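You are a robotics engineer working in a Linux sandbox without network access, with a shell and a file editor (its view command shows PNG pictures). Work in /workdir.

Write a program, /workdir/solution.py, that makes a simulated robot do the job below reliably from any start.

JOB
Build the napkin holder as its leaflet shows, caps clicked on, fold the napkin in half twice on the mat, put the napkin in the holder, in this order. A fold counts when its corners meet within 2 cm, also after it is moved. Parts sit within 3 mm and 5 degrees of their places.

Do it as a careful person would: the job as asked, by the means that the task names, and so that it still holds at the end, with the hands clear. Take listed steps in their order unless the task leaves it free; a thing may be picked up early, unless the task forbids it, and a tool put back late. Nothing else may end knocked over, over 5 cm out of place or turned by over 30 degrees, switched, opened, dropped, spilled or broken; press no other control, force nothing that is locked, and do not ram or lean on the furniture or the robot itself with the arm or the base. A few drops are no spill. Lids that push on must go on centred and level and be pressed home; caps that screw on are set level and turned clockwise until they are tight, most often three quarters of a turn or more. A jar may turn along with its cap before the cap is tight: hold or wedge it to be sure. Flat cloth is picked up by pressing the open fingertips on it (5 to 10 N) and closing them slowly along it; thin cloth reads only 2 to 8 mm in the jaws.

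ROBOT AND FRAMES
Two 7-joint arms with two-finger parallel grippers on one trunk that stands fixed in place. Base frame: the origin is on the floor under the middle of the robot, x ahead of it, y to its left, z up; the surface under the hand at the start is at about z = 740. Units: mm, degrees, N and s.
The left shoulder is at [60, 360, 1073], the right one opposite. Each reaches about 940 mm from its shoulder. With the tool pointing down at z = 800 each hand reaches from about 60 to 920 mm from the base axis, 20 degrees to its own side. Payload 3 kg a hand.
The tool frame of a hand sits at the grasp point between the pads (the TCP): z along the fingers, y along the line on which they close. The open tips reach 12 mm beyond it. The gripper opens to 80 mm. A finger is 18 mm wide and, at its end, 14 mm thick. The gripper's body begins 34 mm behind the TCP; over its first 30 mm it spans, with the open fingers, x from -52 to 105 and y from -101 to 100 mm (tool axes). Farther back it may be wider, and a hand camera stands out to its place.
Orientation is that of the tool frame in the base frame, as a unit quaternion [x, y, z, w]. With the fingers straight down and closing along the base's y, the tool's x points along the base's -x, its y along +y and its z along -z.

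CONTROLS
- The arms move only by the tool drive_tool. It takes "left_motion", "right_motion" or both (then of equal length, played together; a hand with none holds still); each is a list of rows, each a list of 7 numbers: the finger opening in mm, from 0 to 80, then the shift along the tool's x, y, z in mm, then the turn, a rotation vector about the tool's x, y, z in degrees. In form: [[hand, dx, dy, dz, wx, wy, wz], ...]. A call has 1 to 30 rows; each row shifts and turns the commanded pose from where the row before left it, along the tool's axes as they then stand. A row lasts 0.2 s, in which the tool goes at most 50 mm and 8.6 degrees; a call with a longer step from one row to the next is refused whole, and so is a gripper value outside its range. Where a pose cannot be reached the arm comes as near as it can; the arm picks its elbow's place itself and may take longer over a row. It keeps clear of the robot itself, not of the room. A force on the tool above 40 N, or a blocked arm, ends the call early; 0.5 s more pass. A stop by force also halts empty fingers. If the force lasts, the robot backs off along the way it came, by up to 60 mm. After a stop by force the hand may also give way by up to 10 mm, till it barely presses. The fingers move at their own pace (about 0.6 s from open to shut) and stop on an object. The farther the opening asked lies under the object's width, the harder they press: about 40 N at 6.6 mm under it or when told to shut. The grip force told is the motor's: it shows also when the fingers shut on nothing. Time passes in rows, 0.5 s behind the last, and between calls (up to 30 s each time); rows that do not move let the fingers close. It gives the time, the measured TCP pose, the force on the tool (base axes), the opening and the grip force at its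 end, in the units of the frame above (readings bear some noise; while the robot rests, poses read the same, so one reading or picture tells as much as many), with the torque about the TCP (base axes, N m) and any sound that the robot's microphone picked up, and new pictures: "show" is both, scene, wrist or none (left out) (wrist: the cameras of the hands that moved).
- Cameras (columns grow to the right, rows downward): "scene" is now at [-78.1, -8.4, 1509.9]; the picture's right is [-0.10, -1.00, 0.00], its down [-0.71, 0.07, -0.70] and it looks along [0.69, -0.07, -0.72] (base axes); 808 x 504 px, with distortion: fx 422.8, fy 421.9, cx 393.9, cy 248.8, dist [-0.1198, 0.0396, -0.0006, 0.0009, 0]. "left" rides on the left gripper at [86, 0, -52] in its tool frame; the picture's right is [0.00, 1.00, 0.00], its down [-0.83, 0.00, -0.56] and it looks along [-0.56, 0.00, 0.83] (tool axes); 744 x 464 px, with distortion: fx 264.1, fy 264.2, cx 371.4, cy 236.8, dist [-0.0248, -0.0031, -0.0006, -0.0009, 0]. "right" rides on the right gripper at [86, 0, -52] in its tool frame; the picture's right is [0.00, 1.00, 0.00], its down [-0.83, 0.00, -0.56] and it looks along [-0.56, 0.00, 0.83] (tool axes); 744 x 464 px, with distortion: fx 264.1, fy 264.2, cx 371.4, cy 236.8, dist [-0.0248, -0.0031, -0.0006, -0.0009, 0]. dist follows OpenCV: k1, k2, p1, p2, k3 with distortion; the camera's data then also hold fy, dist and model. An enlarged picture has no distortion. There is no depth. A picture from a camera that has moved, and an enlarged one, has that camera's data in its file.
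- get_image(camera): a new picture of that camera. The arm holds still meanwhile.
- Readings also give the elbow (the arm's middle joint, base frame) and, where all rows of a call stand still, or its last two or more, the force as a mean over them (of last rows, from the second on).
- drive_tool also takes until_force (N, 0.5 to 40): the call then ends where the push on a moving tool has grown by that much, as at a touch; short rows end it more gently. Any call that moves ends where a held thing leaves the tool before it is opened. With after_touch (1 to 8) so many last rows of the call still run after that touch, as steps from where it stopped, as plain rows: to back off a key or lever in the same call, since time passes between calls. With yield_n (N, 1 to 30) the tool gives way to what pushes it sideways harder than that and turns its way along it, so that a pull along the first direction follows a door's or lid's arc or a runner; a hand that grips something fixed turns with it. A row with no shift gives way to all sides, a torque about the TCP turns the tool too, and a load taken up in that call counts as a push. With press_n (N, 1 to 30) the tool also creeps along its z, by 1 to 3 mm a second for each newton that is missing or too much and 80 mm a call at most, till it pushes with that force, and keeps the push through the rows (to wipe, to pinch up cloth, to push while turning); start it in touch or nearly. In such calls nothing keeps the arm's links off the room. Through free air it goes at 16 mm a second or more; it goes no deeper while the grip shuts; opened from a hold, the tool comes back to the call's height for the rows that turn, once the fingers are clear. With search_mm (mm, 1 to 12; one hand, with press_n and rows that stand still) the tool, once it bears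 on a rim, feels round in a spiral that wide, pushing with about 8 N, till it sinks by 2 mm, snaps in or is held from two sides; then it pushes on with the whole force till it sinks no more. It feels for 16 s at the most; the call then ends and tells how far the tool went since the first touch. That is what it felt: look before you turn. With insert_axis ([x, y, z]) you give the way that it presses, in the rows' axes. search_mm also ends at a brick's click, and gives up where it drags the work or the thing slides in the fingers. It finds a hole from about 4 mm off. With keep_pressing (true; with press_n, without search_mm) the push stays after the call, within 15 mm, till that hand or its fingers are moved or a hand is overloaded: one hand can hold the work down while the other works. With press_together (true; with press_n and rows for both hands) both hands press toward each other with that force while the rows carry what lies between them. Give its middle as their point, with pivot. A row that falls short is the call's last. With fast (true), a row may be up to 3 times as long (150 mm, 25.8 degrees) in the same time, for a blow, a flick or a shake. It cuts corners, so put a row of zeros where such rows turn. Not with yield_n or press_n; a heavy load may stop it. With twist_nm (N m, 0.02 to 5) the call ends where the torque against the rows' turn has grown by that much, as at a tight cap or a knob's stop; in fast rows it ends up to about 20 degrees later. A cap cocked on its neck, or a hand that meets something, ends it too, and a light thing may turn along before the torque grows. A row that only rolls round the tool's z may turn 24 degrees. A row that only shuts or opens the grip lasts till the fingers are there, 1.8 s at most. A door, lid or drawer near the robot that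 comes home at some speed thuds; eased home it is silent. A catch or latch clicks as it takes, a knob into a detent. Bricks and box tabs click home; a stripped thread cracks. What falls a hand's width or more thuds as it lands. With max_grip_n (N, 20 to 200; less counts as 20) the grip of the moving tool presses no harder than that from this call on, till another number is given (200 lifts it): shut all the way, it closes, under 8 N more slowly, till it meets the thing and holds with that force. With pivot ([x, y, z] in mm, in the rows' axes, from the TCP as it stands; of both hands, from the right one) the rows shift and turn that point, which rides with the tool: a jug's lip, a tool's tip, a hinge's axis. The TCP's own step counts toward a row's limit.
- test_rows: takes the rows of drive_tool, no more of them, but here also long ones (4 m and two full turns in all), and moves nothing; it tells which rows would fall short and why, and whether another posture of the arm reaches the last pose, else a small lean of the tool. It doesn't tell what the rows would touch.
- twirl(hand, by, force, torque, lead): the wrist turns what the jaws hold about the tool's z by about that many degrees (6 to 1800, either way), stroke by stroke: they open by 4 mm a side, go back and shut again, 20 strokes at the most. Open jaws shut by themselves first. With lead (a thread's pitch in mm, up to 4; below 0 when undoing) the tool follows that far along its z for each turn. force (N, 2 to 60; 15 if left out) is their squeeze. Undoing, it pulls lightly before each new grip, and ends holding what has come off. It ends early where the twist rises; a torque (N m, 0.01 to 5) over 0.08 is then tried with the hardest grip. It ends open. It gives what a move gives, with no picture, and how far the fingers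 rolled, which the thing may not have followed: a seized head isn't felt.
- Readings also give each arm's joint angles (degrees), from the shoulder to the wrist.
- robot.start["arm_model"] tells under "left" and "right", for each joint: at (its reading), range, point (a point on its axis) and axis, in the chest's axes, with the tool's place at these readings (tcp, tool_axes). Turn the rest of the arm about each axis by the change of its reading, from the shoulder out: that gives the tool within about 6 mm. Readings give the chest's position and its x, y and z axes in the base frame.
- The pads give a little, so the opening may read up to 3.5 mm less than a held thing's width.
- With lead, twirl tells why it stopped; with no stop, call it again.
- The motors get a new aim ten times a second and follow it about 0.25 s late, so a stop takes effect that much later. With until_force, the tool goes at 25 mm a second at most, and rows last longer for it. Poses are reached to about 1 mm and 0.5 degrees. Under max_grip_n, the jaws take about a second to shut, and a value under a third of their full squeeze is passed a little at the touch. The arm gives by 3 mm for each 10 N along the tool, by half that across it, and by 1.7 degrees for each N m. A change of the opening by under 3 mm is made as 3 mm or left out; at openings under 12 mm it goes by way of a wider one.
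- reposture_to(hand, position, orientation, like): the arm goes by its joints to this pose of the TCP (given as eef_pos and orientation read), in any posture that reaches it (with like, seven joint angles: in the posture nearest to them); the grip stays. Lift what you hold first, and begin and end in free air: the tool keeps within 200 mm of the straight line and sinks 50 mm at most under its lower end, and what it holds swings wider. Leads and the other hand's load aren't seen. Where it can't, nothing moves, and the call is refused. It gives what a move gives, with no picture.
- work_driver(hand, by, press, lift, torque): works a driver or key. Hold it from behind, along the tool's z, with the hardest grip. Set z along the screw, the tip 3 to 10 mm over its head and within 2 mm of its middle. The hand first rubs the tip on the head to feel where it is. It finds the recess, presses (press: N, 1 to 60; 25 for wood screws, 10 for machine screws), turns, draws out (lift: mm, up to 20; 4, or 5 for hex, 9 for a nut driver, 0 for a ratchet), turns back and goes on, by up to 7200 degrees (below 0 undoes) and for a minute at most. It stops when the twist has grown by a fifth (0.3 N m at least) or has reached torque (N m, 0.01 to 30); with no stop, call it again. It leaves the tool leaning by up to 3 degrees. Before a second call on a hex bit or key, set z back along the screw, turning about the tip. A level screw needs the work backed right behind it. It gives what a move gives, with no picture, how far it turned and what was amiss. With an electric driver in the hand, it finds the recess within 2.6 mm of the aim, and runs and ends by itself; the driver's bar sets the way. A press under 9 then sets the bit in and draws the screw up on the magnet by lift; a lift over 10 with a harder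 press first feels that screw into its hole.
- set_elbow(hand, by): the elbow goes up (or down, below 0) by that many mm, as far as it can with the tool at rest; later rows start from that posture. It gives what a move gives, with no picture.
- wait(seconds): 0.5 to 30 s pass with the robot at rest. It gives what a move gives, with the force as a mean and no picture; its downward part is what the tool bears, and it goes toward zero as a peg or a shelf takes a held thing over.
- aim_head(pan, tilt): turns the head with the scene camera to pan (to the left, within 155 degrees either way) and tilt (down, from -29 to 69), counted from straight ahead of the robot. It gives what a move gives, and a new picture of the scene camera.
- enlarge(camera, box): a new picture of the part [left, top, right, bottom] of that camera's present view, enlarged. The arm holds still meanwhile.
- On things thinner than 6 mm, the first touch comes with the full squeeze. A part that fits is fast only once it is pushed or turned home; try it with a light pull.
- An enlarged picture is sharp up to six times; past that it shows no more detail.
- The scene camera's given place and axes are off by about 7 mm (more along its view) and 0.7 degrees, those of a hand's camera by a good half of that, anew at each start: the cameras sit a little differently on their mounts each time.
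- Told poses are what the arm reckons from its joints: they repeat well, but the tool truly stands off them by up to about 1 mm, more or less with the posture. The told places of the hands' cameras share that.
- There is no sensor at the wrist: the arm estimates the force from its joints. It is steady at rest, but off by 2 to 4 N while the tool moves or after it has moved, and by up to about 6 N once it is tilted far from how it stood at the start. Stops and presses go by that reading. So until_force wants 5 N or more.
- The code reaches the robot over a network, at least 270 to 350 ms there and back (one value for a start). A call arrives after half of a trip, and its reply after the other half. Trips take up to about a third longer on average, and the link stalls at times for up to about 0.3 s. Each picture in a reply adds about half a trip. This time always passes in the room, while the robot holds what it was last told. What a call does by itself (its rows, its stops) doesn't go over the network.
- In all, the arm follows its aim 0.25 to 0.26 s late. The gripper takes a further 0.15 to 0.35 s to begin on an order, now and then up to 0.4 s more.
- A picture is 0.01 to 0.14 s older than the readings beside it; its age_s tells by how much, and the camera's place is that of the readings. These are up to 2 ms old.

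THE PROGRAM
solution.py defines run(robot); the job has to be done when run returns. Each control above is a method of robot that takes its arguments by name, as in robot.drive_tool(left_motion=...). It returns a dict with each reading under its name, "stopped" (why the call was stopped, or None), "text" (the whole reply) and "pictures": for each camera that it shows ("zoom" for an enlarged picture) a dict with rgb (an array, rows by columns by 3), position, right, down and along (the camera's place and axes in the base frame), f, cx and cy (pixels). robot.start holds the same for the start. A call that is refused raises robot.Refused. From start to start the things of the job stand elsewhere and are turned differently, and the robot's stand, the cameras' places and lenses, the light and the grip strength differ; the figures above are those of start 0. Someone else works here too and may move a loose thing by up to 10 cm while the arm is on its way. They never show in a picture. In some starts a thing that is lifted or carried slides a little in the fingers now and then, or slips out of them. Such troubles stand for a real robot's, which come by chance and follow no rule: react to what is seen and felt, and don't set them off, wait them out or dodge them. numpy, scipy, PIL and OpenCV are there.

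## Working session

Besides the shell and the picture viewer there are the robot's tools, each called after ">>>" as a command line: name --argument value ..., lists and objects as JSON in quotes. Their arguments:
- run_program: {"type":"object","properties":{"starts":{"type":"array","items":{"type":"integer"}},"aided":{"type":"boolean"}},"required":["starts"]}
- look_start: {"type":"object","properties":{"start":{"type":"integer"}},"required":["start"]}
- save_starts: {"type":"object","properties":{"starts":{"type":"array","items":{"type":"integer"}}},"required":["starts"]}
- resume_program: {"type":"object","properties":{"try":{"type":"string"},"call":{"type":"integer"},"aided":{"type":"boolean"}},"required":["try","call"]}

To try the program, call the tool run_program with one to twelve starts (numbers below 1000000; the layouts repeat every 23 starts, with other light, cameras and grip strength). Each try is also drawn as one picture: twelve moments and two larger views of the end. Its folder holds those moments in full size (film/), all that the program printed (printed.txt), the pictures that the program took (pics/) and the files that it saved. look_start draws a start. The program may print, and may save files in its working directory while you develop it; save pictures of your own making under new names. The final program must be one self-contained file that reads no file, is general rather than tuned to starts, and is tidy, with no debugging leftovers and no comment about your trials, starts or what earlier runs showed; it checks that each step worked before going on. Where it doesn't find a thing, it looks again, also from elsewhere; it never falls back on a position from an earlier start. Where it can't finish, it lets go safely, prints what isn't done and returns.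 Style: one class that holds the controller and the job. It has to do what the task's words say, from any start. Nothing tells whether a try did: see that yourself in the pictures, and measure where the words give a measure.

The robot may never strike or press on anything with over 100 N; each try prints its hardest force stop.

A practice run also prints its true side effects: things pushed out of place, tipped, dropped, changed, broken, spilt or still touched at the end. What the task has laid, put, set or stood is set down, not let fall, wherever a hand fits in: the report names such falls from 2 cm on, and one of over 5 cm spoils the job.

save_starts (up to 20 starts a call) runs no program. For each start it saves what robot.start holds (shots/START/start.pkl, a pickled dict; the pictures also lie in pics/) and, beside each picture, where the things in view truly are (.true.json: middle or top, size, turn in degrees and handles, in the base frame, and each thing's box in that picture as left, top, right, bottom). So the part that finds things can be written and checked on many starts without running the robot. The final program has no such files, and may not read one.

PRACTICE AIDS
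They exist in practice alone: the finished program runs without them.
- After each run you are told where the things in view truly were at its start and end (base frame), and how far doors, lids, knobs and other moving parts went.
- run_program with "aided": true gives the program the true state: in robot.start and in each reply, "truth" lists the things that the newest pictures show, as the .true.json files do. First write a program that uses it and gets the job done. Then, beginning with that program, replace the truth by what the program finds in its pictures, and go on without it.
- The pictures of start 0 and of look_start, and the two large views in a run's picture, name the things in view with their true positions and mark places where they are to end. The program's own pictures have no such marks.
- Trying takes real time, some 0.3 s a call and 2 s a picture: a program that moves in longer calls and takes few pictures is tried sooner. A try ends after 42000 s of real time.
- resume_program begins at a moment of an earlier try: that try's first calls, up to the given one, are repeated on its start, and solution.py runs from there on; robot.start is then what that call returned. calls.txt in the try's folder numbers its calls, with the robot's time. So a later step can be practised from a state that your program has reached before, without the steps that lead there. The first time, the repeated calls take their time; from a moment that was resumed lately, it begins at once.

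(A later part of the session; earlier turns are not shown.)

```bash
cd /workdir; cat src/30_job.py
```

```text
# ---------------------------------------------------------------- the job

class Trouble(Exception):
    """A step didn't work."""


class Misfit(Trouble):
    """A part is still held, but doesn't sit in the fingers as it should or doesn't go in."""


class NapkinJob:
    def __init__(self, robot):
        self.robot = robot
        self.reading = dict(robot.start)
        self.grip = dict.fromkeys(HANDS, 80.0)
        self.mount = {}
        self.cast = dict.fromkeys(HANDS + ('scene',), np.zeros(2))
        self.holder = self.leaflet = self.rack = self.mat = self.napkin = None
        self.seated, self.capped, self.clicked = set(), set(), set()
        self.loose_panels, self.loose_caps, self.not_caps = [], [], []
        self.held, self.snaps = {}, 0
        self.folds, self.stowed = 0, False
        self.crease = self.open_side = np.zeros(3)

    # ------------------------------------------------------------ moving

    def call(self, control, **arguments):
        reply = getattr(self.robot, control)(**arguments)
        self.reading.update(reply)
        self.snaps += 'snap' in str(reply.get('heard'))
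        return reply

    def pose(self, hand):
        return frame(self.reading[hand + '_eef_pos'], Rotation.from_quat(self.reading[hand + '_orientation']).as_matrix())

    def width(self, hand):
        return self.reading[hand + '_width']

    def drive(self, ways, step=40.0, opening=None, **options):
        """Moves the hands in step with each other through their lists of poses, and the jaws to `opening` meanwhile."""
        points = {hand: [way_point(hand, self.pose(hand))] for hand in ways}
        count = 0
        for goals in zip(*ways.values()):
            legs = {hand: way_point(hand, goal) - points[hand][-1] for hand, goal in zip(ways, goals)}
            rows = 1 + int(max(max(norm(leg[:3]) / step, (abs(leg[3]) + norm(leg[4:])) / 8) for leg in legs.values()))
            for hand, leg in legs.items():
                points[hand] += [points[hand][-1] + leg * k / rows for k in range(1, rows + 1)]
            count += rows
        openings = {hand: np.linspace(self.grip[hand], self.grip[hand] if opening is None else opening, count + 1)[1:] for hand in ways}
        self.grip.update({hand: float(openings[hand][-1]) for hand in ways})
        for first in range(0, count, 30):
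            motions = {hand + '_motion': motion_rows(points[hand][first:first + 31], openings[hand][first:]) for hand in ways}
            reply = self.call('drive_tool', **motions, **options)
            if reply['stopped']:
                break
        return reply

    def move(self, ways, step=40.0, tolerance=4.0, **options):
        """Like drive, but the hands have to get there. Cloth that only settles in the jaws doesn't stop them."""
        for _ in range(3):
            stopped = self.drive(ways, step, **options)['stopped']
            if stopped and not ('left the tool' in stopped and self.holds_cloth()):
                raise Trouble(f'a move was stopped: {stopped}')
            misfits = np.max([[misfit(self.pose(hand), goal) for goal in way] for hand, way in ways.items()], axis=0)
            ways = {hand: way[misfits[:, 0].argmin() if stopped else -1:] for hand, way in ways.items()}
            if misfits[-1].max() < tolerance:
                return
        if np.any(misfits[-1] > (tolerance + 4, tolerance + 2)):
            raise Trouble('a hand fell short of its goal')

    def travel(self, goals, **options):
        """Takes the hands up, across and down to their goals."""
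        ways = {}
        for hand, goal in goals.items():
            start = self.pose(hand)
            low = TRAVEL if norm(start[:2, 3] - goal[:2, 3]) > 30 or misfit(start, goal)[1] > 10 else 0
            ways[hand] = [raised(start, max(start[2, 3], low)), raised(goal, max(goal[2, 3], low)), goal]
        self.move(ways, **options)

    def hold_still(self, hands, rows=1, **options):
        return self.call('drive_tool', **{hand + '_motion': [[self.grip[hand]] + [0] * 6] * rows for hand in hands}, **options)

    def set_grip(self, hands, opening):
        self.grip.update(dict.fromkeys(hands, float(opening)))
        self.hold_still(hands, 2)

    def rise(self, hands, z=HOVER):
        """Draws the hands straight up, slowly at first."""
        low = [hand for hand in hands if self.pose(hand)[2, 3] < z - 5]
        if low:
            self.move({hand: [raised(self.pose(hand), z)] for hand in low}, step=15)

    def swing_elbow(self, hand, swing):
        """Gives the arm a posture with the upper arm turned outward by about this angle; the tool ends where it is."""
        angles, pose = self.reading[hand + '_joint angles'], self.pose(hand)
        if angles[1] < 0 or not -20 < angles[2] - swing < 40:
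            inward = -SIDE[hand] * bearing(pose[:3, 3] - shoulder(hand))
            like = (inward - 0.7 * swing, 35, swing, angles[3], -0.6 * swing, angles[5], twist(hand, pose) - 45 + 0.4 * swing)
            self.call('reposture_to', hand=hand, position=self.reading[hand + '_eef_pos'],
                      orientation=self.reading[hand + '_orientation'], like=[float(angle) for angle in like])

    def park(self, *hands):
        rests = {hand: tool((480, 700 * SIDE[hand], 1020), 0) for hand in hands}
        away = {hand: rest for hand, rest in rests.items() if misfit(self.pose(hand), rest)[0] > 20}
        if away:
            self.travel(away)
        for hand in away:
            self.swing_elbow(hand, 15)

    def make_room_for(self, hand):
        self.park(*(other for other in HANDS if other != hand))

    # ------------------------------------------------------------ looking

    def look(self, camera):
        picture = self.call('get_image', camera=camera)['pictures'][camera]
        tint = tints(picture['rgb'])
        self.cast[camera] = colour_cast(tint, self.cast[camera])
        tint[..., :2] -= self.cast[camera]
        view = dict(picture, tint=tint, smooth=cv2.GaussianBlur(np.float32(picture['rgb']), (0, 0), 0.6),
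                    camera=nudged(camera_pose(picture), self.mount.get(camera, np.zeros(6))),
                    covered=np.zeros(tint.shape[:2], np.float32))
        if camera == 'scene':
            return view
        view.update(tool=self.pose(camera), opening=self.width(camera))
        view = masked(view, moved_boxes(view['tool'], grown(hand_boxes(0)[6:7], 4)))
        view['body'] = view['covered']
        return masked(view, moved_boxes(view['tool'], grown(finger_boxes(view['opening']), 4)))

    def views(self, hand, point, yaw=0.0, heights=(930, 1060)):
        """Views of a place from above, then from higher up and from either side."""
        self.make_room_for(hand)
        for aside, z in [(0, z) for z in heights] + [(130, heights[-1]), (-130, heights[-1])]:
            place = at(point, z) + spin(yaw) @ (0.3 * (865 - z), aside, 0)
            self.travel({hand: within_reach(hand, tool(place, yaw))})
            yield self.look(hand)

    def overviews(self):
        """Views of the table from the head, with the hands out of the way."""
        self.park(*HANDS)
        for pan, tilt in ((0, 47), (-22, 50), (22, 50), (0, 60)):
            self.call('aim_head', pan=pan, tilt=tilt)
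            yield self.look('scene')

    def track_holder(self, view, spans=(8, 8, 2, 0.4)):
        """The holder's pose in this view if it is about where it was, else None."""
        pose, support = track(view, holder_outline(self.seated, self.capped), self.holder, spans, tilt=0.3)
        if support < 0.72:
            return None
        self.holder = levelled(pose, TABLE)
        return frame(pose[:3, 3], self.holder[:3, :3])

    def spot_holder(self, view):
        """Takes the holder's rough place from a view that shows it anywhere."""
        rough = find_holder(view)
        if rough is not None:
            before = 0 if self.holder is None else yaw_of(self.holder)
            self.holder = frame(rough[:3, 3], spin(before + wrap(yaw_of(rough) - before, 90)))
        return rough is not None

    def measure_holder(self, hand):
        """Looks at the holder from above; the first time, this also calibrates the hand's camera."""
        self.make_room_for(hand)
        for attempt in range(5):
            if self.holder is None or attempt in (2, 4):
                if not any(self.spot_holder(view) for view in self.overviews()):
                    break
            yaw = wrap(yaw_of(self.holder), 90)
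            view = next(self.views(hand, self.holder[:3, 3], yaw, heights=(930 if attempt != 1 else 1000,)))
            if hand in self.mount and self.track_holder(view, (8, 8, 2, 2)) is not None:
                return view
            if not self.spot_holder(view):
                continue
            if hand in self.mount:
                if self.track_holder(view, (20, 20, 2, 4)) is not None:
                    return view
                continue
            mount, pose, support = calibrate(view, self.holder, holder_outline(self.seated, self.capped))
            if support > 0.75 and norm(pose[:2, 3] - view['tool'][:2, 3]) < 180:
                self.mount[hand], self.holder = mount, levelled(pose, TABLE)
                return dict(view, camera=nudged(view['camera'], mount))
        raise Trouble("the holder isn't found")

    def built_boxes(self):
        """The holder with what is on it so far."""
        parts = [panel_box(slot_frame(side)) for side in self.seated] + [cap_box(cap_frame(k)) for k in self.capped]
        return moved_boxes(self.holder, holder_boxes() + parts)

    def obstacles(self, but=None, above=TABLE):
        """Points on everything over this height that the hands have to keep clear of."""
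        boxes = self.built_boxes()
        boxes += [panel_box(pose) for _, pose in self.loose_panels if pose is not but]
        boxes += [cap_box(pose) for pose in self.loose_caps if pose is not but]
        if self.leaflet is not None:
            boxes.append(box(self.leaflet @ frame((-3, 0, 0), turn((0, 27, 0))), (0, 1), (-500, 400), (0, 200)))
        points = surface_points(boxes)
        return points[points[:, 2] > above + 1]

    def ground(self, place):
        """The point on the table or on the holder's floor at this place."""
        return at(place, TABLE + FLOOR * (np.abs(apply(inverse(self.holder), place)[:2]).max() < BASE_HALF))

    def survey(self):
        """Finds the holder, which way its grain runs, and the leaflet that stands behind it."""
        for hand in HANDS:
            view = self.measure_holder(hand)
        if not grain_runs_along_x(view, self.holder):
            self.holder = self.holder @ frame((0, 0, 0), spin(90))
        self.see_caps()

    def see_panels(self, view):
        """Lists the panels that stand in the rack, as this view shows them."""
        view = masked(view, grown(self.built_boxes(), 3))
        found = []
        for colour in ('blue', 'white'):
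            for rough in find_panels(view, colour, view['tool'][:2, 3], 260)[:5]:
                pose, support = track(view, panel_outline(), rough, (8, 3, 1, 2))
                if support > 0.85 and panel_colour(view, pose) == colour:
                    found.append((colour, levelled(pose, TABLE + RACK_FLOOR)))
        self.loose_panels = found

    def panels_in_rack(self, colour, wanted):
        """Looks till it sees so many panels of this colour in the rack, and for the rack too if need be."""
        for attempt in range(2):
            if self.rack is None or attempt:
                near = self.holder[:2, 3] - (0, 200)
                spotted = (find_panels(masked(view, grown(self.built_boxes(), 25)), colour, near, (250, 300))
                           for view in self.overviews())
                self.rack = next((poses[0][:3, 3] for poses in spotted if poses), at(near, TABLE))
            for view in self.views('right', self.rack, heights=(910, 1000)):
                self.see_panels(view)
                panels = [pose for name, pose in self.loose_panels if name == colour]
                if len(panels) >= wanted:
                    self.rack = np.mean([pose[:3, 3] for _, pose in self.loose_panels], axis=0)
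                    return panels
        return panels

    def find_stray(self, colour):
        """The pose of a panel that is neither in the rack nor in its slots, from views all round several places."""
        known = grown(self.built_boxes()[1:] + [panel_box(pose) for _, pose in self.loose_panels], 2)
        for shift in ((0, -60, 0), (0, -260, 0), (-170, -100, 0), (0, 140, 0), (170, -100, 0)):
            place = self.holder[:3, 3] + shift
            yaws = bearing(place - shoulder('right')) + vec(-70, 45, 160)
            views = [masked(next(self.views('right', place, yaw, heights=(1030,))), known) for yaw in yaws]
            panel = find_fallen_panel(views, colour, place)
            if panel is not None:
                return panel
        return None

    def caps_in(self, view, middle, half):
        """The caps that stand on the table or on the holder's floor in this part of a view."""
        view = masked(view, grown(self.built_boxes()[1:], 1))
        found = []
        for rough in find_caps(view, middle, half):
            pose, support = track(view, cap_outline, frame(self.ground(rough)), (6, 6, 0.3, 0))
            pose = frame(self.ground(pose[:3, 3]))
            if all(norm(pose[:3, 3] - place) > 15 for place in self.not_caps):
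                found.append((support + stands_out_white(view, pose), pose))
        return distinct([pose for score, pose in sorted(found, key=lambda pair: -pair[0]) if score > 1.62], 15)

    def see_caps(self):
        """Lists the loose caps, and notes where the leaflet stands."""
        middle, wanted = self.holder[:3, 3] + (130, 0, 0), 4 - len(self.capped)
        self.loose_caps = []
        for view in self.views('right', middle, heights=(950, 1040)):
            leaflet = find_leaflet(view, middle)
            self.leaflet = self.leaflet if leaflet is None else leaflet
            self.loose_caps = distinct(self.loose_caps + self.caps_in(view, middle[:2] - (50, 0), (280, 400)), 15)[:wanted]
            if len(self.loose_caps) == wanted and self.leaflet is not None:
                return

    # ------------------------------------------------------------ handling parts

    def pick(self, hand, part, locate, grasp, opening, widths):
        """Takes the part that stands at this pose. `locate(view, pose)` gives its pose in a close view,
        `grasp` is the tool's pose on the part, and `widths` what the jaws should then read."""
        self.make_room_for(hand)
        self.grip[hand] = float(opening)
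        for _ in range(4):
            self.travel({hand: raised(part @ grasp, HOVER)})
            part = locate(self.look(hand), part)
            if misfit(self.pose(hand), raised(part @ grasp, HOVER))[0] < 6:
                break
        else:
            raise Trouble("the part doesn't stay where it is")
        goal = part @ grasp
        self.move({hand: [raised(goal, 822)]}, step=10, tolerance=1.5)
        self.move({hand: [goal]}, step=10, tolerance=1.5, until_force=9)
        self.take(hand, part, widths)
        self.rise([hand], 850)

    def take(self, hand, part, widths):
        """Shuts the jaws on the part at this pose, which should read between these widths."""
        opening, held = self.grip[hand], inverse(self.pose(hand)) @ part
        self.set_grip([hand], 0)
        if not widths[0] < self.width(hand) < widths[1]:
            self.set_grip([hand], opening)
            raise Trouble('the jaws missed the part')
        self.held[hand] = held

    def set_down(self, hand):
        """Lowers the held part till it bears on the middle of the holder's floor, askew to the walls. Returns its pose."""
        self.rise([hand], TRAVEL)
        grasp = inverse(self.held[hand])
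        stances = [frame((0, 0, FLOOR), spin(side + skew)) @ grasp for side in range(0, 360, 90) for skew in (-25, 25)]
        stance = min(stances, key=lambda pose: strain(hand, self.holder @ pose) + misfit(self.pose(hand), self.holder @ pose)[1] / 100)
        for _ in range(3):
            goal = self.holder @ stance
            self.travel({hand: shifted(goal, (0, 0, 100))})
            if self.track_holder(self.look(hand), (8, 8, 2, 2)) is None:
                self.measure_holder(hand)
            if misfit(goal, self.holder @ stance)[0] < 10:
                break
        self.move({hand: [shifted(goal, (0, 0, 45))]}, step=15)
        self.drive({hand: [shifted(goal, (0, 0, -8))]}, step=3, until_force=10)
        return goal @ self.held[hand]

    def line_up(self, hand, shape, above, locate_held=None):
        """Brings the held part to the pose `above` on the holder, by pictures that show both.
        Returns the holder's pose as the last picture shows it."""
        hover = 30
        for _ in range(10):
            self.travel({hand: shifted(self.holder @ above, (0, 0, hover)) @ inverse(self.held[hand])}, step=40 if hover else 12)
            view = self.look(hand)
            if locate_held:
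                self.held[hand] = inverse(view['tool']) @ locate_held(view, view['tool'] @ self.held[hand])
            view = masked(view, grown([shape(view['tool'] @ self.held[hand])], 1))
            holder = self.track_holder(view) if hover else self.track_holder(view, (2.5, 2.5, 1, 0.2))
            if holder is None:
                self.rise([hand], TRAVEL)
                self.measure_holder(hand)
                hover = 30
            elif hover:
                hover = 0
            else:
                return holder
        raise Misfit("the part can't be lined up with the holder")

    def settle(self, hand, goal, tolerance):
        """Corrects the tool till it stands this close to the goal, sideways."""
        for _ in range(6):
            if norm(self.pose(hand)[:2, 3] - goal[:2, 3]) < tolerance:
                break
            self.drive({hand: [goal]}, step=10)

    def loosen(self, hand, opening):
        """Takes the load off the tool, then opens the jaws."""
        for _ in range(4):
            push = self.reading[hand + '_contact_force'][2]
            if push < 5:
                break
            self.drive({hand: [shifted(self.pose(hand), (0, 0, 0.3 * push))]}, step=2)
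        self.set_grip([hand], opening)
        del self.held[hand]

    def let_go(self, hand):
        self.loosen(hand, self.width(hand) + 14)
        self.rise([hand], 850)

    def free_hands(self):
        """Sets down whatever the hands still hold, and lifts them clear."""
        for hand in list(self.held):
            try:
                if self.width(hand) > 3:
                    self.set_down(hand)
                    self.let_go(hand)
            except Trouble as trouble:
                print(trouble)
        self.held.clear()
        holding = [hand for hand in HANDS if self.grip[hand] < 3 and self.width(hand) > 1 and self.reading[hand + '_finger_force'] > 1.2]
        if holding:
            self.drive({hand: [raised(self.pose(hand), TABLE + 24)] for hand in holding}, step=12, until_force=10)
            self.set_grip(holding, 36)
        self.rise(HANDS, TRAVEL)

    def persist(self, step, done, tries):
        """Repeats a step till it is done."""
        for _ in range(tries):
            if done():
                return
            try:
                step()
            except (Trouble, self.robot.Refused) as trouble:
                print(trouble)
                self.free_hands()
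        if not done():
            raise Trouble('a step failed again and again')
```

```bash
cd /workdir; cat src/32_build.py; cat dev/spy.py dev/q.py dev/z4.py dev/m6.py
```

```text
    # ------------------------------------------------------------ building the holder

    def plan_panel(self, panels, sides):
        """The hand, panel, grasp and seat that leave the most room."""
        options = []
        for panel in panels:
            obstacles = self.obstacles(but=panel, above=panel[2, 3])
            for hand, lean in itertools.product(HANDS, (0, 12, -12)):
                grasp = tool((-19, 0, 32), 0, lean)

                def cost(pose):
                    effort = strain(hand, pose @ grasp)
                    return effort + crowding(pose @ grasp, 16, obstacles) / 10 if effort < np.inf else effort
                source = min((panel @ end for end in ENDS), key=cost)
                side, seat = min(((side, slot_frame(side) @ end) for side in sides for end in ENDS),
                                 key=lambda pair: cost(self.holder @ pair[1]))
                total = cost(source) + cost(self.holder @ seat) + abs(lean) / 2
                options.append((total, hand, source, grasp, side, seat))
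        total, *best = min(options, key=lambda option: option[0])
        if total == np.inf:
            raise Trouble('no panel can be brought to its slots')
        return best

    def slot_in(self, hand, seat):
        """Rolls the panel so that one bottom edge leads, slides that edge into both slots, rights the panel and
        lowers it. The loose holder gives way to the panel and so lines up with it."""
        inward = np.sign(apply(inverse(self.holder @ seat), shoulder(hand))[1])
        edge = frame((0, inward * PANEL_THICK / 2, 0))

        def entering(along, aside, depth, roll):
            lead = frame((along, inward * aside, POST_TOP - FLOOR - depth), turn((-inward * roll, 0, 0)))
            return seat @ lead @ inverse(edge)

        def locate_held(view, pose):
            pose, support = track(dict(view, covered=view['body']), panel_outline(whole=True), pose, (1.2, 0.8, 1, 0.4), tilt=0.4)
            if support < 0.55:
                raise Misfit('the panel has shifted in the fingers')
            return pose

        above = entering(0, 0.8, -9, 15)
        holder = self.line_up(hand, panel_box, above, locate_held)
        grasp = inverse(self.held[hand])
        self.settle(hand, holder @ above @ grasp, 0.7)
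        stages = [(0, 0.8, -2, 15), (0, 0.8, 2.2, 15), (3, 0.8, 2.6, 15), (3, 0.8, 2.6, 15), (-3, 0.8, 3, 15), (-3, 0.8, 3, 15),
                  (-1.5, 3, 3.6, 15), (-1.5, 5, 4.2, 15), (-1.5, 5, 4.5, 10), (-1.5, 4.5, 7, 4), (-1.5, 4.5, 12, 0)]
        self.move({hand: [holder @ entering(*stage) @ grasp for stage in stages]}, step=1.5, tolerance=10)
        home = (holder @ seat @ grasp)[2, 3]
        self.drive({hand: [raised(self.pose(hand), home - 1.5)]}, step=4, until_force=10)
        if self.pose(hand)[2, 3] > home + 2:
            raise Misfit("the panel doesn't go into its slots")

    def regrip_panel(self, hand, grasp):
        """Stands the held panel on the holder's floor, which levels it, and takes it anew."""
        self.held[hand] = inverse(grasp)
        panel = self.set_down(hand)
        self.loosen(hand, 14)
        self.move({hand: [panel @ grasp]}, step=3)
        view = self.look(hand)
        panel, support = track(dict(view, covered=view['body']), panel_outline(whole=True), panel, (10, 2, 0.5, 1))
        panel = levelled(panel, TABLE + FLOOR)
        if support > 0.55:
            self.move({hand: [panel @ grasp]}, step=3, tolerance=1.5)
        self.take(hand, panel, (3, 8))
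        self.rise([hand], 850)

    def plan_stray(self, panel):
        """The hand, the panel's pose and the grasp with which to take a fallen panel:
        by its faces if it still stands on edge, else by its long edges near one end."""
        obstacles, options = self.obstacles(above=apply(panel, [(-PANEL_HALF, 0, 0), (PANEL_HALF, 0, 0)])[:, 2].min()), []
        grasps = [(0, 18, tool((-x, 0, 32), 0)) for x in (19, 50, -20)]
        grasps += [(5, 54, tool((x, face * 9.5, PANEL_HIGH / 2), 180, 90, -90 * face)) for x in (80, 60, 40) for face in (1, -1)]
        for hand, end, (effort, opening, grasp) in itertools.product(HANDS, ENDS, grasps):
            pose = panel @ end @ grasp
            lean = norm(yaw_and_lean(pose)[1])
            if lean < 50:
                effort += (lean / 20) ** 2 + strain(hand, pose) + crowding(pose, opening, obstacles) / 3
                options.append((effort, hand, panel @ end, grasp, opening))
        effort, *best = min(options, key=lambda option: option[0], default=(np.inf,))
        if effort == np.inf:
            raise Trouble("the hands can't get at the fallen panel")
        return best

    def hand_over(self, giver, taker):
        """Passes a panel that one hand holds by its long edges to the other hand, which takes it by its faces."""
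        given = inverse(self.held[giver])
        grasp = tool((given[0, 3] - 100, 0, 32), 0)
        stances = [frame((x, 0, 930), spin(yaw) @ turn((45 * np.sign(given[1, 3]), 0, 0))) for x in (480, 540) for yaw in range(0, 360, 20)]
        panel = min((pose for pose in stances if SIDE[giver] * (pose @ given)[1, 2] < -0.6),
                    key=lambda pose: strain(giver, pose @ given) + strain(taker, pose @ grasp))
        self.grip[taker] = 36.0
        self.travel({giver: panel @ given}, step=25)
        self.travel({taker: panel @ grasp @ frame((0, 0, -170))})
        self.move({taker: [panel @ grasp @ frame((0, 0, -40))]}, step=20)
        self.move({taker: [panel @ grasp]}, step=8, until_force=12)
        self.take(taker, panel, (3, 8))
        self.set_grip([giver], 60)
        del self.held[giver]
        self.move({giver: [self.pose(giver) @ frame((0, 0, -170))]}, step=15)
        self.park(giver)

    def stand_up(self, panel):
        """Takes a fallen panel and stands it on the holder's floor, unless it stands already. Returns its pose."""
        ground = self.ground(panel[:3, 3])
        if panel[2, 2] > 0.996 and abs(panel[2, 3] - ground[2]) < 5:
            return levelled(panel, ground[2])
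        hand, panel, grasp, opening = self.plan_stray(panel)
        flat, goal = opening > PANEL_HIGH, panel @ grasp
        self.make_room_for(hand)
        self.grip[hand] = float(opening)
        self.travel({hand: goal @ frame((0, 0, -70))})
        self.move({hand: [goal @ frame((0, 0, -20))]}, step=10, tolerance=2)
        self.drive({hand: [goal @ frame((0, 0, 3 * flat))]}, step=2, until_force=7)
        self.take(hand, panel, (35, 42) if flat else (3, 8))
        self.rise([hand], TRAVEL)
        if flat:
            giver, hand = sorted(HANDS, key=lambda other: other != hand)
            self.hand_over(giver, hand)
        panel = self.set_down(hand)
        self.let_go(hand)
        return panel

    def fit_panel(self, colour, sides):
        def locate(view, pose):
            found, support = track(view, panel_outline(), pose, (6, 4, 0.5, 1.5))
            if support < 0.8 or panel_colour(view, found) != colour:
                raise Trouble(f"the {colour} panel isn't where it was")
            return levelled(found, pose[2, 3])

        self.measure_holder('right')
        panels = self.panels_in_rack(colour, len(sides))
        stray = self.find_stray(colour) if len(panels) < len(sides) else None
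        if stray is not None:
            panels = [self.stand_up(stray)]
        if not panels:
            raise Trouble(f'no {colour} panel is found')
        hand, source, grasp, side, seat = self.plan_panel(panels, sides)
        self.pick(hand, source, locate, grasp, 18, (3, 8))
        for attempt in itertools.count():
            try:
                self.slot_in(hand, seat)
                break
            except Misfit:
                if attempt == 3:
                    raise
                self.regrip_panel(hand, grasp)
        self.let_go(hand)
        self.seated.add(side)

    def plan_cap(self):
        """The hand, cap, grasp, corner and seat to go on with. Caps that are hard to get at go first, and so do the
        near posts. The seat is None if the cap has to go by way of the holder's floor, for another hand or grasp."""
        styles = list(itertools.product(HANDS, (0, 12, -12, 18, -18, 24, -24), (0, 3)))

        def ways_at(place, obstacles):
            ways, obstacles = {}, obstacles[norm(obstacles - place) < 260]
            for hand, lean, higher in styles:
                grasp = tool((0, 0, 14.3 + abs(lean) / 9 + higher), 0, lean)
                poses = (frame(place, spin(yaw)) for yaw in range(-180, 180, 10))
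                efforts = [(strain(hand, pose @ grasp) + abs(twist(hand, pose @ grasp) - 45) / 200, pose) for pose in poses]
                cost, pose = cheapest(efforts, lambda pose: crowding(pose @ grasp, 34, obstacles), enough=36)
                if pose is not None:
                    ways[hand, lean, higher] = (cost + abs(lean) / 8 + higher / 2, pose, grasp)
            return ways

        picks = [ways_at(cap[:3, 3], self.obstacles(but=cap, above=cap[2, 3])) for cap in self.loose_caps]
        options = []
        for corner in set(range(4)) - self.capped:
            post = (self.holder @ cap_frame(corner))[:3, 3]
            for placing, (effort, seat, _) in ways_at(post, self.obstacles(above=TABLE + PEG_TOP)).items():
                for ways in filter(None, picks):
                    hardness = min(20, *(way[0] for way in ways.values()))
                    options += [(cost + effort + 80 * (taking != placing) + 0.03 * post[0] - 1.5 * hardness,
                                 taking[0], source, grasp, corner, inverse(self.holder) @ seat if taking == placing else None)
                                for taking, (cost, source, grasp) in ways.items()]
        if not options:
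            raise Trouble('no cap can be brought to a post')
        return min(options, key=lambda option: option[0])[1:]

    def fit_cap(self):
        def locate(view, pose):
            caps = self.caps_in(view, pose[:2, 3], 30)
            if not caps:
                self.not_caps.append(pose[:3, 3])
                raise Trouble("the cap isn't where it was")
            return frame(min((cap[:3, 3] for cap in caps), key=lambda place: norm(place - pose[:3, 3])), pose[:3, :3])

        self.measure_holder('right')
        self.see_caps()
        if not self.loose_caps:
            self.not_caps.clear()
        hand, source, grasp, corner, seat = self.plan_cap()
        self.pick(hand, source, locate, grasp, 34, (17, 24))
        self.held[hand][1, 3] = 0
        if seat is None:
            return self.free_hands()
        snaps = self.snaps
        self.set_on_peg(hand, seat)
        self.let_go(hand)
        self.capped.add(corner)
        if self.snaps > snaps:
            self.clicked.add(corner)

    def set_on_peg(self, hand, seat):
        """Lowers the held cap over the peg with a light push. If it bears on the peg's top, it feels round in a spiral."""
        above, grasp = seat @ frame((0, 0, 13)), inverse(self.held[hand])
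        for _ in range(3):
            holder = self.line_up(hand, cap_box, above)
            self.settle(hand, holder @ above @ grasp, 0.7)
            home = (holder @ seat @ grasp)[2, 3]
            for radius in (2.5, 4.5, None):
                self.drive({hand: [raised(self.pose(hand), home - 1.5)]}, step=1.5, until_force=7)
                touch = self.pose(hand)
                if touch[2, 3] < home + 3.5:
                    return
                if radius:
                    turns = np.arange(0, radius, 0.09)
                    self.drive({hand: [shifted(touch, heading(400 * t) * t - (0, 0, 1.8)) for t in turns]}, step=5)
            self.rise([hand], 850)
        raise Misfit("the cap doesn't go over its peg")

    def click_on(self):
        """Presses on the top of a cap that sits on its peg, with the shut fingertips, till it clicks."""
        corner, snaps = min(self.capped - self.clicked), self.snaps
        hand = min(HANDS, key=lambda hand: norm((self.holder @ cap_frame(corner))[:3, 3] - shoulder(hand)) + 60 * SIDE[hand])
        self.make_room_for(hand)
        self.grip[hand] = 0.0
        for force in (27, 35, 37):
            top = apply(self.holder @ cap_frame(corner), (0, 0, CAP_HIGH))
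            obstacles = self.obstacles(above=top[2])
            poses = (leaning(hand, top, yaw) @ frame((0, 0, -12)) for yaw in range(-180, 180, 30))
            touching = min(poses, key=lambda pose: norm(yaw_and_lean(pose)[1]) + strain(hand, pose) + crowding(pose, 0, obstacles))
            self.travel({hand: shifted(touching, (0, 0, 30))})
            if self.track_holder(self.look(hand)) is None or norm(apply(self.holder @ cap_frame(corner), (0, 0, CAP_HIGH)) - top) > 5:
                self.measure_holder(hand)
                continue
            touching = shifted(touching, apply(self.holder @ cap_frame(corner), (0, 0, CAP_HIGH)) - top)
            push = unit(touching[:3, 2] + (0, 0, -1))
            self.move({hand: [shifted(touching, (0, 0, 8))]}, step=8, tolerance=1.5)
            self.drive({hand: [touching, shifted(touching, push * (0.5 * force + 1))]}, step=1.2, until_force=force)
            self.rise([hand], 850)
            if self.snaps > snaps:
                return self.clicked.add(corner)
        raise Trouble("the cap doesn't click on")

    def build(self):
        for colour, sides in (('blue', {1, 3}), ('white', {0, 2})):
            self.persist(lambda: self.fit_panel(colour, sides - self.seated), lambda: sides <= self.seated, 12)
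        self.persist(lambda: self.click_on() if self.capped - self.clicked else self.fit_cap(), lambda: len(self.clicked) == 4, 20)


# ---- development spy
import sys as _sys, pickle as _pickle, traceback as _tb, time as _time
np.set_printoptions(precision=2, suppress=True, linewidth=220)
_LOG = []; _JOB = []; _TXT = open('spy.txt', 'w')
def note(*a): print('#%d' % len(_LOG), *a, file=_TXT, flush=True)
class Spy:
    def __init__(s, r): s._r = r; s.start = r.start; s.Refused = r.Refused; s.truth = r.start.get('truth')
    def __getattr__(s, name):
        def f(**k):
            r = getattr(s._r, name)(**k)
            st = [fr.name for fr in _tb.extract_stack()[:-1] if fr.name not in ('call', '<genexpr>', '<lambda>', 'run', '<module>', 'persist')]
            d = {a: b for a, b in r.items() if a != 'pictures'}
            d['cams'] = {c: {a: b for a, b in p.items() if a != 'rgb'} for c, p in (r.get('pictures') or {}).items()}
            d['state'] = _pickle.dumps({a: b for a, b in vars(_JOB[0]).items() if a not in ('robot', 'reading', 'dev') and not callable(b)})
            _LOG.append((name, k, d, st[-4:]))
            if r.get('truth'): s.truth = r['truth']
            hs = [h for h in HANDS if h + '_motion' in k or k.get('camera') == h]
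            o = ' '.join('%s=%s' % (a, b) for a, b in k.items() if 'motion' not in a and a != 'insert_axis')
            note('>'.join([x for x in st if x not in ('drive', 'move', 'look', 'hold_still')][-2:]), o, *['%s %s w%.1f F%s' % (h[0], r[h + '_eef_pos'], r[h + '_width'], np.round(r[h + '_contact_force']).astype(int).tolist()) for h in hs if h + '_eef_pos' in r], *(['STOP', r['stopped']] if r.get('stopped') else []), *(['HEARD', r['heard']] if r.get('heard') else []))
            return r
        return f
_track = track
def track(view, outline, pose, spans, tilt=0.0):
    P, sup = _track(view, outline, pose, spans, tilt)
    caller = _sys._getframe(1).f_code.co_name
    if caller not in ('caps_in', 'see_panels'):
        e = inverse(pose) @ P; note('   track', caller, 'sup %.2f' % sup, 'step', np.r_[e[:3, 3], rotvec_of(e[:3, :3])])
    return P, sup
_Trouble_init = Trouble.__init__
def _ti(self, *a): Exception.__init__(self, *a); note('   TROUBLE', *a)
Trouble.__init__ = _ti
def run(robot):
    job = NapkinJob(Spy(robot)); _pickle.dump({a: b for a, b in robot.start.items() if a != 'pictures'}, open('start.pkl', 'wb'))
    _JOB.append(job)
    try:
        (main if 'main' in globals() else NapkinJob.run)(job)
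    except Exception:
        print(_tb.format_exc()[-900:])
    _pickle.dump(_LOG, open('log.pkl', 'wb'))
    print('calls', len(_LOG), 'time %.0f' % job.reading['time'])
def restore(job, run, call):
    L = _pickle.load(open('/workdir/runs/%s/log.pkl' % run, 'rb')); vars(job).update(_pickle.loads(L[call - 1][2]['state']))
def things(job, name): return [t for t in job.robot.truth if t['name'] == name and 'centre' in t]
def variant():
    import fcntl
    with open('/workdir/dev/queue.txt', 'r+') as f:
        fcntl.flock(f, fcntl.LOCK_EX); L = f.read().split('\n'); f.seek(0); f.truncate(); f.write('\n'.join(L[1:]))
    note('VARIANT', L[0]); return eval('dict(%s)' % L[0]), L[0]
def result(*a):
    with open('/workdir/dev/results.txt', 'a') as f: print(*a, file=f)
PATHS = dict(mid=HOLDER_PATH,
 fence=((215,190),(185,160),(165,125),(145,90),(125,60),(105,36),(85,22),(65,16)) + DRAG,
 high=((215,190),(185,160),(165,125),(145,90),(125,64),(90,50),(55,42),(34,22)) + DRAG)
I = lambda a: str(np.round(a).astype(int).tolist()).replace(' ', '')
def corners(job, g=np.eye(4), cams=('left', 'right', 'scene')):
    for cam in cams:
        job.call('get_image', camera=cam); t = things(job, 'napkin')
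        if t: break
    t = t[0]; job.top = t['top_z'] - g[2, 3]; return apply(inverse(g), np.array(t['own_corners'], float))
def spread(Z): return max(norm(a - b) for a in Z for b in Z)
def room(job, stations, half):
    for less in (30, 20, 10, 0):
        pairs = [hand_pair(g, half - less, z, a) for g, a, z in stations]
        r = job.robot._r.test_rows(**{h + '_motion': motion_rows([way_point(h, p) for p in [job.pose(h)] + [q[h] for q in pairs]], [4] * 30) for h in HANDS})
        note('TEST', less, {k: v for k, v in r.items() if k != 'pictures'})
        if 'other arm' not in r['text']: return less
    return -1
def stow_test(job, out):
    import os
    job.measure_holder('right'); job.see_napkin(); hover = job.hover_over_napkin
    def hover2(poses, opening):
        l, r = (poses[h][:3, 3] for h in HANDS); grip, half = frame(at((l + r) / 2, TABLE), spin(bearing(l - r) - 90)), norm((l - r)[:2]) / 2
        release, way, path = job.plan_stow(half); res = {}
        st = [(grip, 0, 100), (grip, 0, 18), (grip, 0, 255), (release, way * 215, 255), (release, way * 215, 190), (release, way * 100, 100), (release, 0, 19)]
        spread_ = unit(l - r) * max(0, 150 - half); job.grip = dict.fromkeys(HANDS, 42.0)
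        job.travel({h: within_reach(h, raised(shifted(p, SIDE[h] * spread_), TRAVEL)) for h, p in poses.items()})
        for sw in ((0, 0), (0, 50), (50, 50), (50, 0)):
            for h, s in zip(HANDS, sw): NapkinJob.swing_elbow(job, h, s)
            res[sw] = room(job, st, half)
        out.append('way%d room%s' % (way, I(list(res.values())))); best = dict(zip(HANDS, max(res, key=lambda s: res[s] + sum(s) / 100)))
        job.swing_elbow = lambda h, s: NapkinJob.swing_elbow(job, h, best[h] if s == 50 else s)
        return hover(poses, opening)
    job.hover_over_napkin = hover2
    grip, half = job.take_crease(); job.hover_over_napkin = hover; mp = job.move_pair; names = list(PATHS); first = int(os.getcwd().split('start')[-1])
    def mp2(st, half, **k):
        mp(st, half, **k)
        if st[-1][2] == 190: Z = corners(job, st[-1][0]); out.append('H%d~%d y%d' % (190 - Z[:, 2].mean(), np.ptp(Z[:, 2]), np.ptp(Z[:, 1])))
        if st[-1][2] == 19: job.look('left'); job.look('right')
    job.move_pair = mp2
    for k in range(6):
        name = names[(first + k) % 3]; globals()['HOLDER_PATH'] = PATHS[name]; out.append('\n   %s@%d' % (name, len(_LOG)))
        release, way, path = job.plan_stow(half); job.lay_cloth(grip, half, release, way, path); job.rise(HANDS, 870)
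        Z = corners(job, release); job.look('right'); out.append('z%d e%d t%d x%s' % (path[-2][1], spread(Z), job.top, I(Z[:, 0] * way)))
        if k == 5: break
        grip = release @ frame((-3 * way, 0, 0)); job.grip = dict.fromkeys(HANDS, 36.0); job.move_pair([(grip, 0, 60)], half); job.clamp(grip, half)
def main(job):
    import os
    out = [os.getcwd().split('start')[-1]]
    def ti(self, *a): Exception.__init__(self, *a); note('   TROUBLE', *a); out.append('!%s#%d' % (a[0].replace('the ', '')[:26], len(_LOG)))
    Trouble.__init__ = ti
    try:
        job.survey(); job.build()
        for k in (1, 2):
            job.persist(job.fold, lambda: job.folds == k, 3); Z = corners(job); D = sorted(norm(a - b) for a, b in itertools.combinations(Z, 2)); out.append('f%d:e%d@%d' % (k, D[1] if k == 1 else D[-1], len(_LOG)))
        stow_test(job, out)
    except Trouble: pass
    finally: result(*out)
def my_start():
    import os, re
    try: return int(re.search(r'start(\d+)', os.getcwd()).group(1))
    except Exception: return -1
def watch2(job):
    job.dev = []
    def corners_now():
        job.call('get_image', camera='left'); t = things(job, 'napkin')
        return (np.array(t[0]['own_corners'], float), t[0]['top_z'] - TABLE) if t else (None, 0)
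    def spread_now(release=None, way=1):
        C, top = corners_now()
        if C is None: return 'unseen'
        D = sorted(norm(a - b) for a, b in itertools.combinations(C, 2)); X = way * apply(inverse(release), C)[:, 0]
        return 'e%d top%d x%s' % (D[1] if job.folds < 1 else D[-1], top, np.round(X).astype(int).tolist())
    def wrap_(name, after):
        f = getattr(job, name)
        def g(*a, **k):
            n = len(_LOG); r = f(*a, **k); job.dev.append(after(n, a, r)); return r
        setattr(job, name, g)
    W = lambda: '/'.join('%.1f,%d' % (job.width(h), job.reading[h + '_finger_force']) for h in HANDS)
    wrap_('drag', lambda n, a, r: 'drag'); wrap_('pinch_up', lambda n, a, r: 'pinch@%d %s' % (n, W())); wrap_('take_crease', lambda n, a, r: 'take@%d %s' % (n, W()))
    last = []
    wrap_('lay_cloth', lambda n, a, r: last.append(a) or '')
    for nm in ('fold', 'stow'): wrap_(nm, lambda n, a, r: 'LAID[%d,y%d] %s |' % (last[-1][3], yaw_of(last[-1][2]), 'z%d ' % last[-1][4][-1][1] + spread_now(last[-1][2], last[-1][3])))
    edge = edge_offset
    def edge2(*a): r = edge(*a); job.dev.append('%s' % (None if r is None else round(r)) if r is None or abs(r) > 5 else ''); return r
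    globals()['edge_offset'] = edge2
    def hung(n, a, r):
        if a[0][-1][2] < 170: return ''
        if len(a[0]) == 2 or not job.folds: return ''
        C, _ = corners_now(); return 'H%s' % np.round(job.pose('left')[2, 3] - C[:, 2]).astype(int).tolist() if C is not None else ''
    wrap_('move_pair', hung)
    wrap_('see_napkin', lambda n, a, r: 'see(%.2f %s)' % (r, 'x'.join('%d' % norm(b - c) for c, b in sides_of(job.napkin))) if job.dev and job.dev[-1][:4] == 'LAID' else '')
    arch = room_under_arch
    def arch2(*a): r = arch(*a); job.dev.append('arch%d' % r); return r
    globals()['room_under_arch'] = arch2
    def ti(self, *a): Exception.__init__(self, *a); note('   TROUBLE', *a); job.dev.append('!%s#%d' % (a[0].replace('the ', '').replace('a move was stopped: stopped in ', '')[:34], len(_LOG)))
    Trouble.__init__ = ti
    wrap_('set_on_peg', lambda n, a, r: 'peg%d' % (len(_LOG) - n)); wrap_('click_on', lambda n, a, r: 'clk%d' % (len(_LOG) - n))
    wrap_('stand_up', lambda n, a, r: 'STOOD@%d' % len(_LOG))
    def stray(n, a, r):
        if r is None: return 'nostray@%d' % n
        c = apply(r, (0, 0, 19.5)); t = min(things(job, 'lettered panel') + things(job, 'snowflake panel'), key=lambda t: norm(t['centre'] - c))
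        return 'stray@%d(%s tilt%d/%d)' % (n, np.round(c - t['centre']).astype(int).tolist(), np.degrees(np.arccos(r[2, 2])), t['tilt'])
    wrap_('find_stray', stray)
def verdict(job):
    job.travel({'right': within_reach('right', tool(at(job.holder[:3, 3], 1000) - (40, 0, 0), 0))}); job.call('get_image', camera='right')
    caps = [int(t['centre'][2]) for t in things(job, 'snow cap')]; P = things(job, 'lettered panel') + things(job, 'snowflake panel')
    return 'caps%s panels%s' % (caps, [(int(t['centre'][2]), int(t['tilt'])) for t in P if t['centre'][2] != 768 or t['tilt'] > 1])
def drop_test(job):
    rng = np.random.default_rng(my_start()); line_up = job.line_up; done = set()
    def drop(hand, goal):
        a = job.pose(hand); t = rng.uniform(0.2, 1.0); p = way_point(hand, a) * (1 - t) + way_point(hand, goal) * t
        job.travel({hand: frame(at(p, rng.choice((850, 900))), turn(p[4:]) @ spin(p[3]) @ DOWN)}); job.set_grip([hand], job.width(hand) + 20); job.call('wait', seconds=2)
    def line_up2(hand, shape, above, *a):
        key = len(job.seated)
        if key not in done:
            done.add(key); drop(hand, job.holder @ above @ inverse(job.held[hand])); raise Trouble('DROP')
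        return line_up(hand, shape, above, *a)
    job.line_up = line_up2
    job.survey()
    for colour, sides in (('blue', {1, 3}), ('white', {0, 2})):
        job.persist(lambda: job.fit_panel(colour, sides - job.seated), lambda: sides <= job.seated, 6)
    job.dev.append('PANELS@%d' % len(_LOG))
    def peg(hand, seat): drop(hand, job.holder @ seat @ inverse(job.held[hand])); raise Trouble('CAPDROP')
    job.set_on_peg = peg
    try: job.persist(job.fit_cap, lambda: False, 4)
    except Trouble: pass
    job.see_caps(); job.dev.append(str([(t['centre'], t['tilt']) for t in things(job, 'snow cap')]).replace('.0', ''))
def main(job):
    watch2(job); b = job.build
    def build(): b(); job.dev.append('BUILT@%d' % len(_LOG))
    job.build = build
    try: drop_test(job) if 1000 <= my_start() < 2000 else job.run()
    except Trouble: pass
    finally:
        try: job.dev.append(verdict(job))
        finally: open('summary.txt', 'w').write(' '.join(x for x in job.dev if x).replace(', ', ','))
```

```bash
cd /workdir; tail -n 62 dev/results.txt | cut -c1-260; cat tools/rd.py | head -80
```

```text
116 !a step failed again and ag#213
120 !a move was stopped: stoppe#153 !cap isn't where it was#160 !no cap can be brought to a#197 !cap isn't where it was#203 !no cap can be brought to a#214 !cap isn't where it was#220 !cap isn't where it was#231 !no cap can be brought to a#242 !cap isn't where
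135 !a move was stopped: stoppe#118 !cap isn't where it was#208 !no cap can be brought to a#219 !cap isn't where it was#227 !no cap can be brought to a#238 !cap isn't where it was#248 !no cap can be brought to a#259 !cap isn't where it was#267 !no cap can be b
118 f1:e6@236 !hands can't get at napkin#256 !hands can't get at napkin#258 !hands can't get at napkin#260 !a step failed again and ag#260
130 f1:e6@245 !a step failed again and ag#270
133 f1:e7@226 f2:e13@268 way1 room[30,30,20,30] 
   fence@292 H167~5 y3 !a move was stopped: stoppe#297
123 !jaws missed part#170 f1:e8@235 f2:e10@277 way1 room[30,20,20,20] 
   mid@297 H163~8 y10 z16 e11 t19 x[127,116,121,118] !a move was stopped: stoppe#315
104 !a move was stopped: stoppe#89 f1:e6@241 !napkin's lower layer doesn#270 !napkin's lower layer doesn#288 f2:e10@321 way-1 room[0,30,30,20] 
   high@342 !a hand fell short of its g#346
137 f1:e6@243 f2:e26@290 way1 room[30,20,20,30] 
   high@312 H176~29 y127 z16 e151 t29 x[165,166,150,148] 
   mid@328 H179~32 y147 z16 e155 t37 x[160,166,151,150] 
   fence@344 !a move was stopped: stoppe#345
117 f1:e8@216 f2:e8@259 way1 room[30,20,30,30] 
   mid@283 H159~9 y7 z16 e18 t26 x[155,137,150,148] 
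   fence@301 H159~10 y8 z16 e5 t14 x[152,149,149,147] 
   high@317 H162~8 y7 z16 e4 t13 x[153,150,150,149] 
   mid@333 H163~9 y10 z16 e10 t15 x[156,147,154,152] 
   fence@349 H160~10 y9 z16 e5 t13 x[154,150,151,149] 
   high@365 H167~7 y9 !a move was stopped: stoppe#371
134 !jaws missed part#179 f1:e6@241 f2:e9@284 way1 room[30,30,20,30] 
   high@308 H166~5 y4 z16 e8 t16 x[155,147,152,151] 
   mid@324 H167~5 y5 z16 e4 t13 x[153,149,149,150] 
   fence@340 H165~33 y21 z16 e22 t20 x[141,159,157,155] 
   high@357 H182~49 y104 z16 e134 t49 x[134,166,166,167] 
   mid@373 H187~36 y120 z16 e132 t54 x[146,166,176,177] 
   fence@395 !a move was stopped: stoppe#396
115 !a move was stopped: stoppe#27 !jaws missed part#192 f1:e7@268 f2:e23@316 way1 room[30,30,20,30] 
   fence@339 H166~7 y6 z16 e21 t18 x[152,139,134,148] 
   high@355 H165~8 y9 z16 e5 t14 x[153,151,148,150] 
   mid@372 H165~7 y7 z16 e6 t14 x[152,152,149,148] 
   fence@388 H164~7 y7 z16 e4 t13 x[151,150,148,149] 
   high@404 H166~7 y5 z16 e5 t13 x[153,152,149,150] 
   mid@420 H165~7 y5 z16 e5 t13 x[152,151,148,148]
from replay import *
def readings(L):
    R=[];cur={}
    for l in L: cur=dict(cur,**l[2]); R.append(cur)
    return R
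def job_at(d,n,g=None):
    """A job with the state and readings after call n."""
    g=g or source(); L=load_log(d); job=g['NapkinJob'](Fake(d,0)); vars(job).update(pickle.loads(L[n-1][2]['state']))
    for k in range(n): job.reading.update(L[k][2])
    return job,g,L
```

```bash
cd /workdir; for p in 133:297 123:315 117:371 134:396 137:345; do s=${p%:*}; n=${p#*:}; echo == $s; grep -E "^#($((n-3))|$((n-2))|$((n-1))|$n) " runs/192_start$s/spy.txt | grep -v TEST | cut -c1-330; done
```

```text
== 133
#294 mp2>move_pair  l [755.6, -31.5, 937.7] w5.1 F[1, 0, -1] r [762.1, -157.7, 937.1] w2.2 F[0, 1, 2]
#295 mp2>corners camera=left
#296 stow_test>lay_cloth  l [755.4, -31.7, 937.2] w5.1 F[1, 0, -1] r [762.1, -157.5, 937.2] w2.2 F[1, 0, 2]
#297 mp2>move_pair  l [689.2, -34.6, 843.8] w5.1 F[0, 0, 0] r [694.2, -161.3, 843.9] w2.2 F[1, 0, 1] STOP stopped in row 12 (right hand): the held thing left the tool; the commanded pose is now the measured one
#297    TROUBLE a move was stopped: stopped in row 12 (right hand): the held thing left the tool; the commanded pose is now the measured one
== 123
#312 mp2>move_pair  l [529.5, -132.5, 808.0] w36.2 F[-2, -1, 0] r [530.5, -271.9, 808.6] w36.0 F[-1, 1, 0]
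#313 mp2>move_pair  l [529.0, -133.9, 773.8] w36.2 F[-2, -1, 4] r [530.5, -272.8, 770.9] w36.0 F[-1, 1, -2]
#314 mp2>move_pair  l [530.2, -133.5, 771.6] w36.2 F[0, -4, 12] r [530.0, -271.5, 765.7] w36.0 F[-1, 0, -2]
#315 mp2>move_pair  l [530.7, -131.6, 763.6] w36.2 F[-1, -1, 1] r [530.9, -271.9, 765.9] w36.0 F[-2, 0, 0] STOP stopped in row 2 (left hand): the force on the tool passed its limit at 52 N (the readings are from after the stop); the commanded pose is now the measured one
#315    TROUBLE a move was stopped: stopped in row 2 (left hand): the force on the tool passed its limit at 52 N (the readings are from after the stop); the commanded pose is now the measured one
== 117
#368 mp2>corners camera=left
#369 stow_test>lay_cloth  l [806.8, -107.9, 936.1] w3.6 F[1, 0, 0] r [804.5, -247.3, 938.5] w2.6 F[3, -2, 0]
#370 mp2>move_pair  l [624.4, -106.2, 771.5] w3.6 F[2, 0, 2] r [622.8, -244.1, 771.4] w3.6 F[4, -2, 4]
#371 mp2>move_pair  l [609.4, -106.7, 769.7] w3.6 F[1, -1, 2] r [606.7, -244.6, 764.0] w1.6 F[4, 0, 2] STOP stopped in row 4 (right hand): the held thing left the tool; the commanded pose is now the measured one
#371    TROUBLE a move was stopped: stopped in row 4 (right hand): the held thing left the tool; the commanded pose is now the measured one
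== 134
#393 mp2>move_pair  l [526.6, -31.8, 770.7] w36.0 F[0, 0, 1] r [533.1, -169.9, 770.9] w36.5 F[0, 0, 2]
#394 mp2>move_pair  l [526.8, -31.5, 763.8] w36.0 F[1, 0, 0] r [534.7, -169.8, 764.3] w36.2 F[0, -2, 2]
#395 stow_test>clamp  l [527.4, -31.8, 767.1] w5.0 F[0, 0, 5] r [533.9, -169.6, 765.8] w2.5 F[1, 0, 4]
#396 mp2>move_pair  l [526.5, -30.9, 793.4] w2.0 F[0, -1, 1] r [533.9, -169.7, 794.1] w2.5 F[-1, -2, 0] STOP stopped in row 3 (left hand): the held thing left the tool; the commanded pose is now the measured one
#396    TROUBLE a move was stopped: stopped in row 3 (left hand): the held thing left the tool; the commanded pose is now the measured one
== 137
#342 mp2>move_pair  l [481.5, 82.1, 771.9] w36.3 F[1, 1, 0] r [484.9, -57.3, 770.9] w36.3 F[0, 2, 2]
#343 mp2>move_pair  l [482.3, 82.5, 765.7] w36.3 F[2, 0, 1] r [484.3, -56.1, 766.2] w36.3 F[2, 0, 2]
#344 stow_test>clamp  l [482.3, 81.3, 767.9] w4.3 F[0, -1, 4] r [485.2, -55.5, 769.2] w2.3 F[2, 1, 6]
#345 mp2>move_pair  l [481.7, 83.1, 794.9] w2.3 F[2, 0, -2] r [484.1, -57.2, 795.1] w2.0 F[1, 1, 1] STOP stopped in row 3 (right hand): the held thing left the tool; the commanded pose is now the measured one
#345    TROUBLE a move was stopped: stopped in row 3 (right hand): the held thing left the tool; the commanded pose is now the measured one
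```

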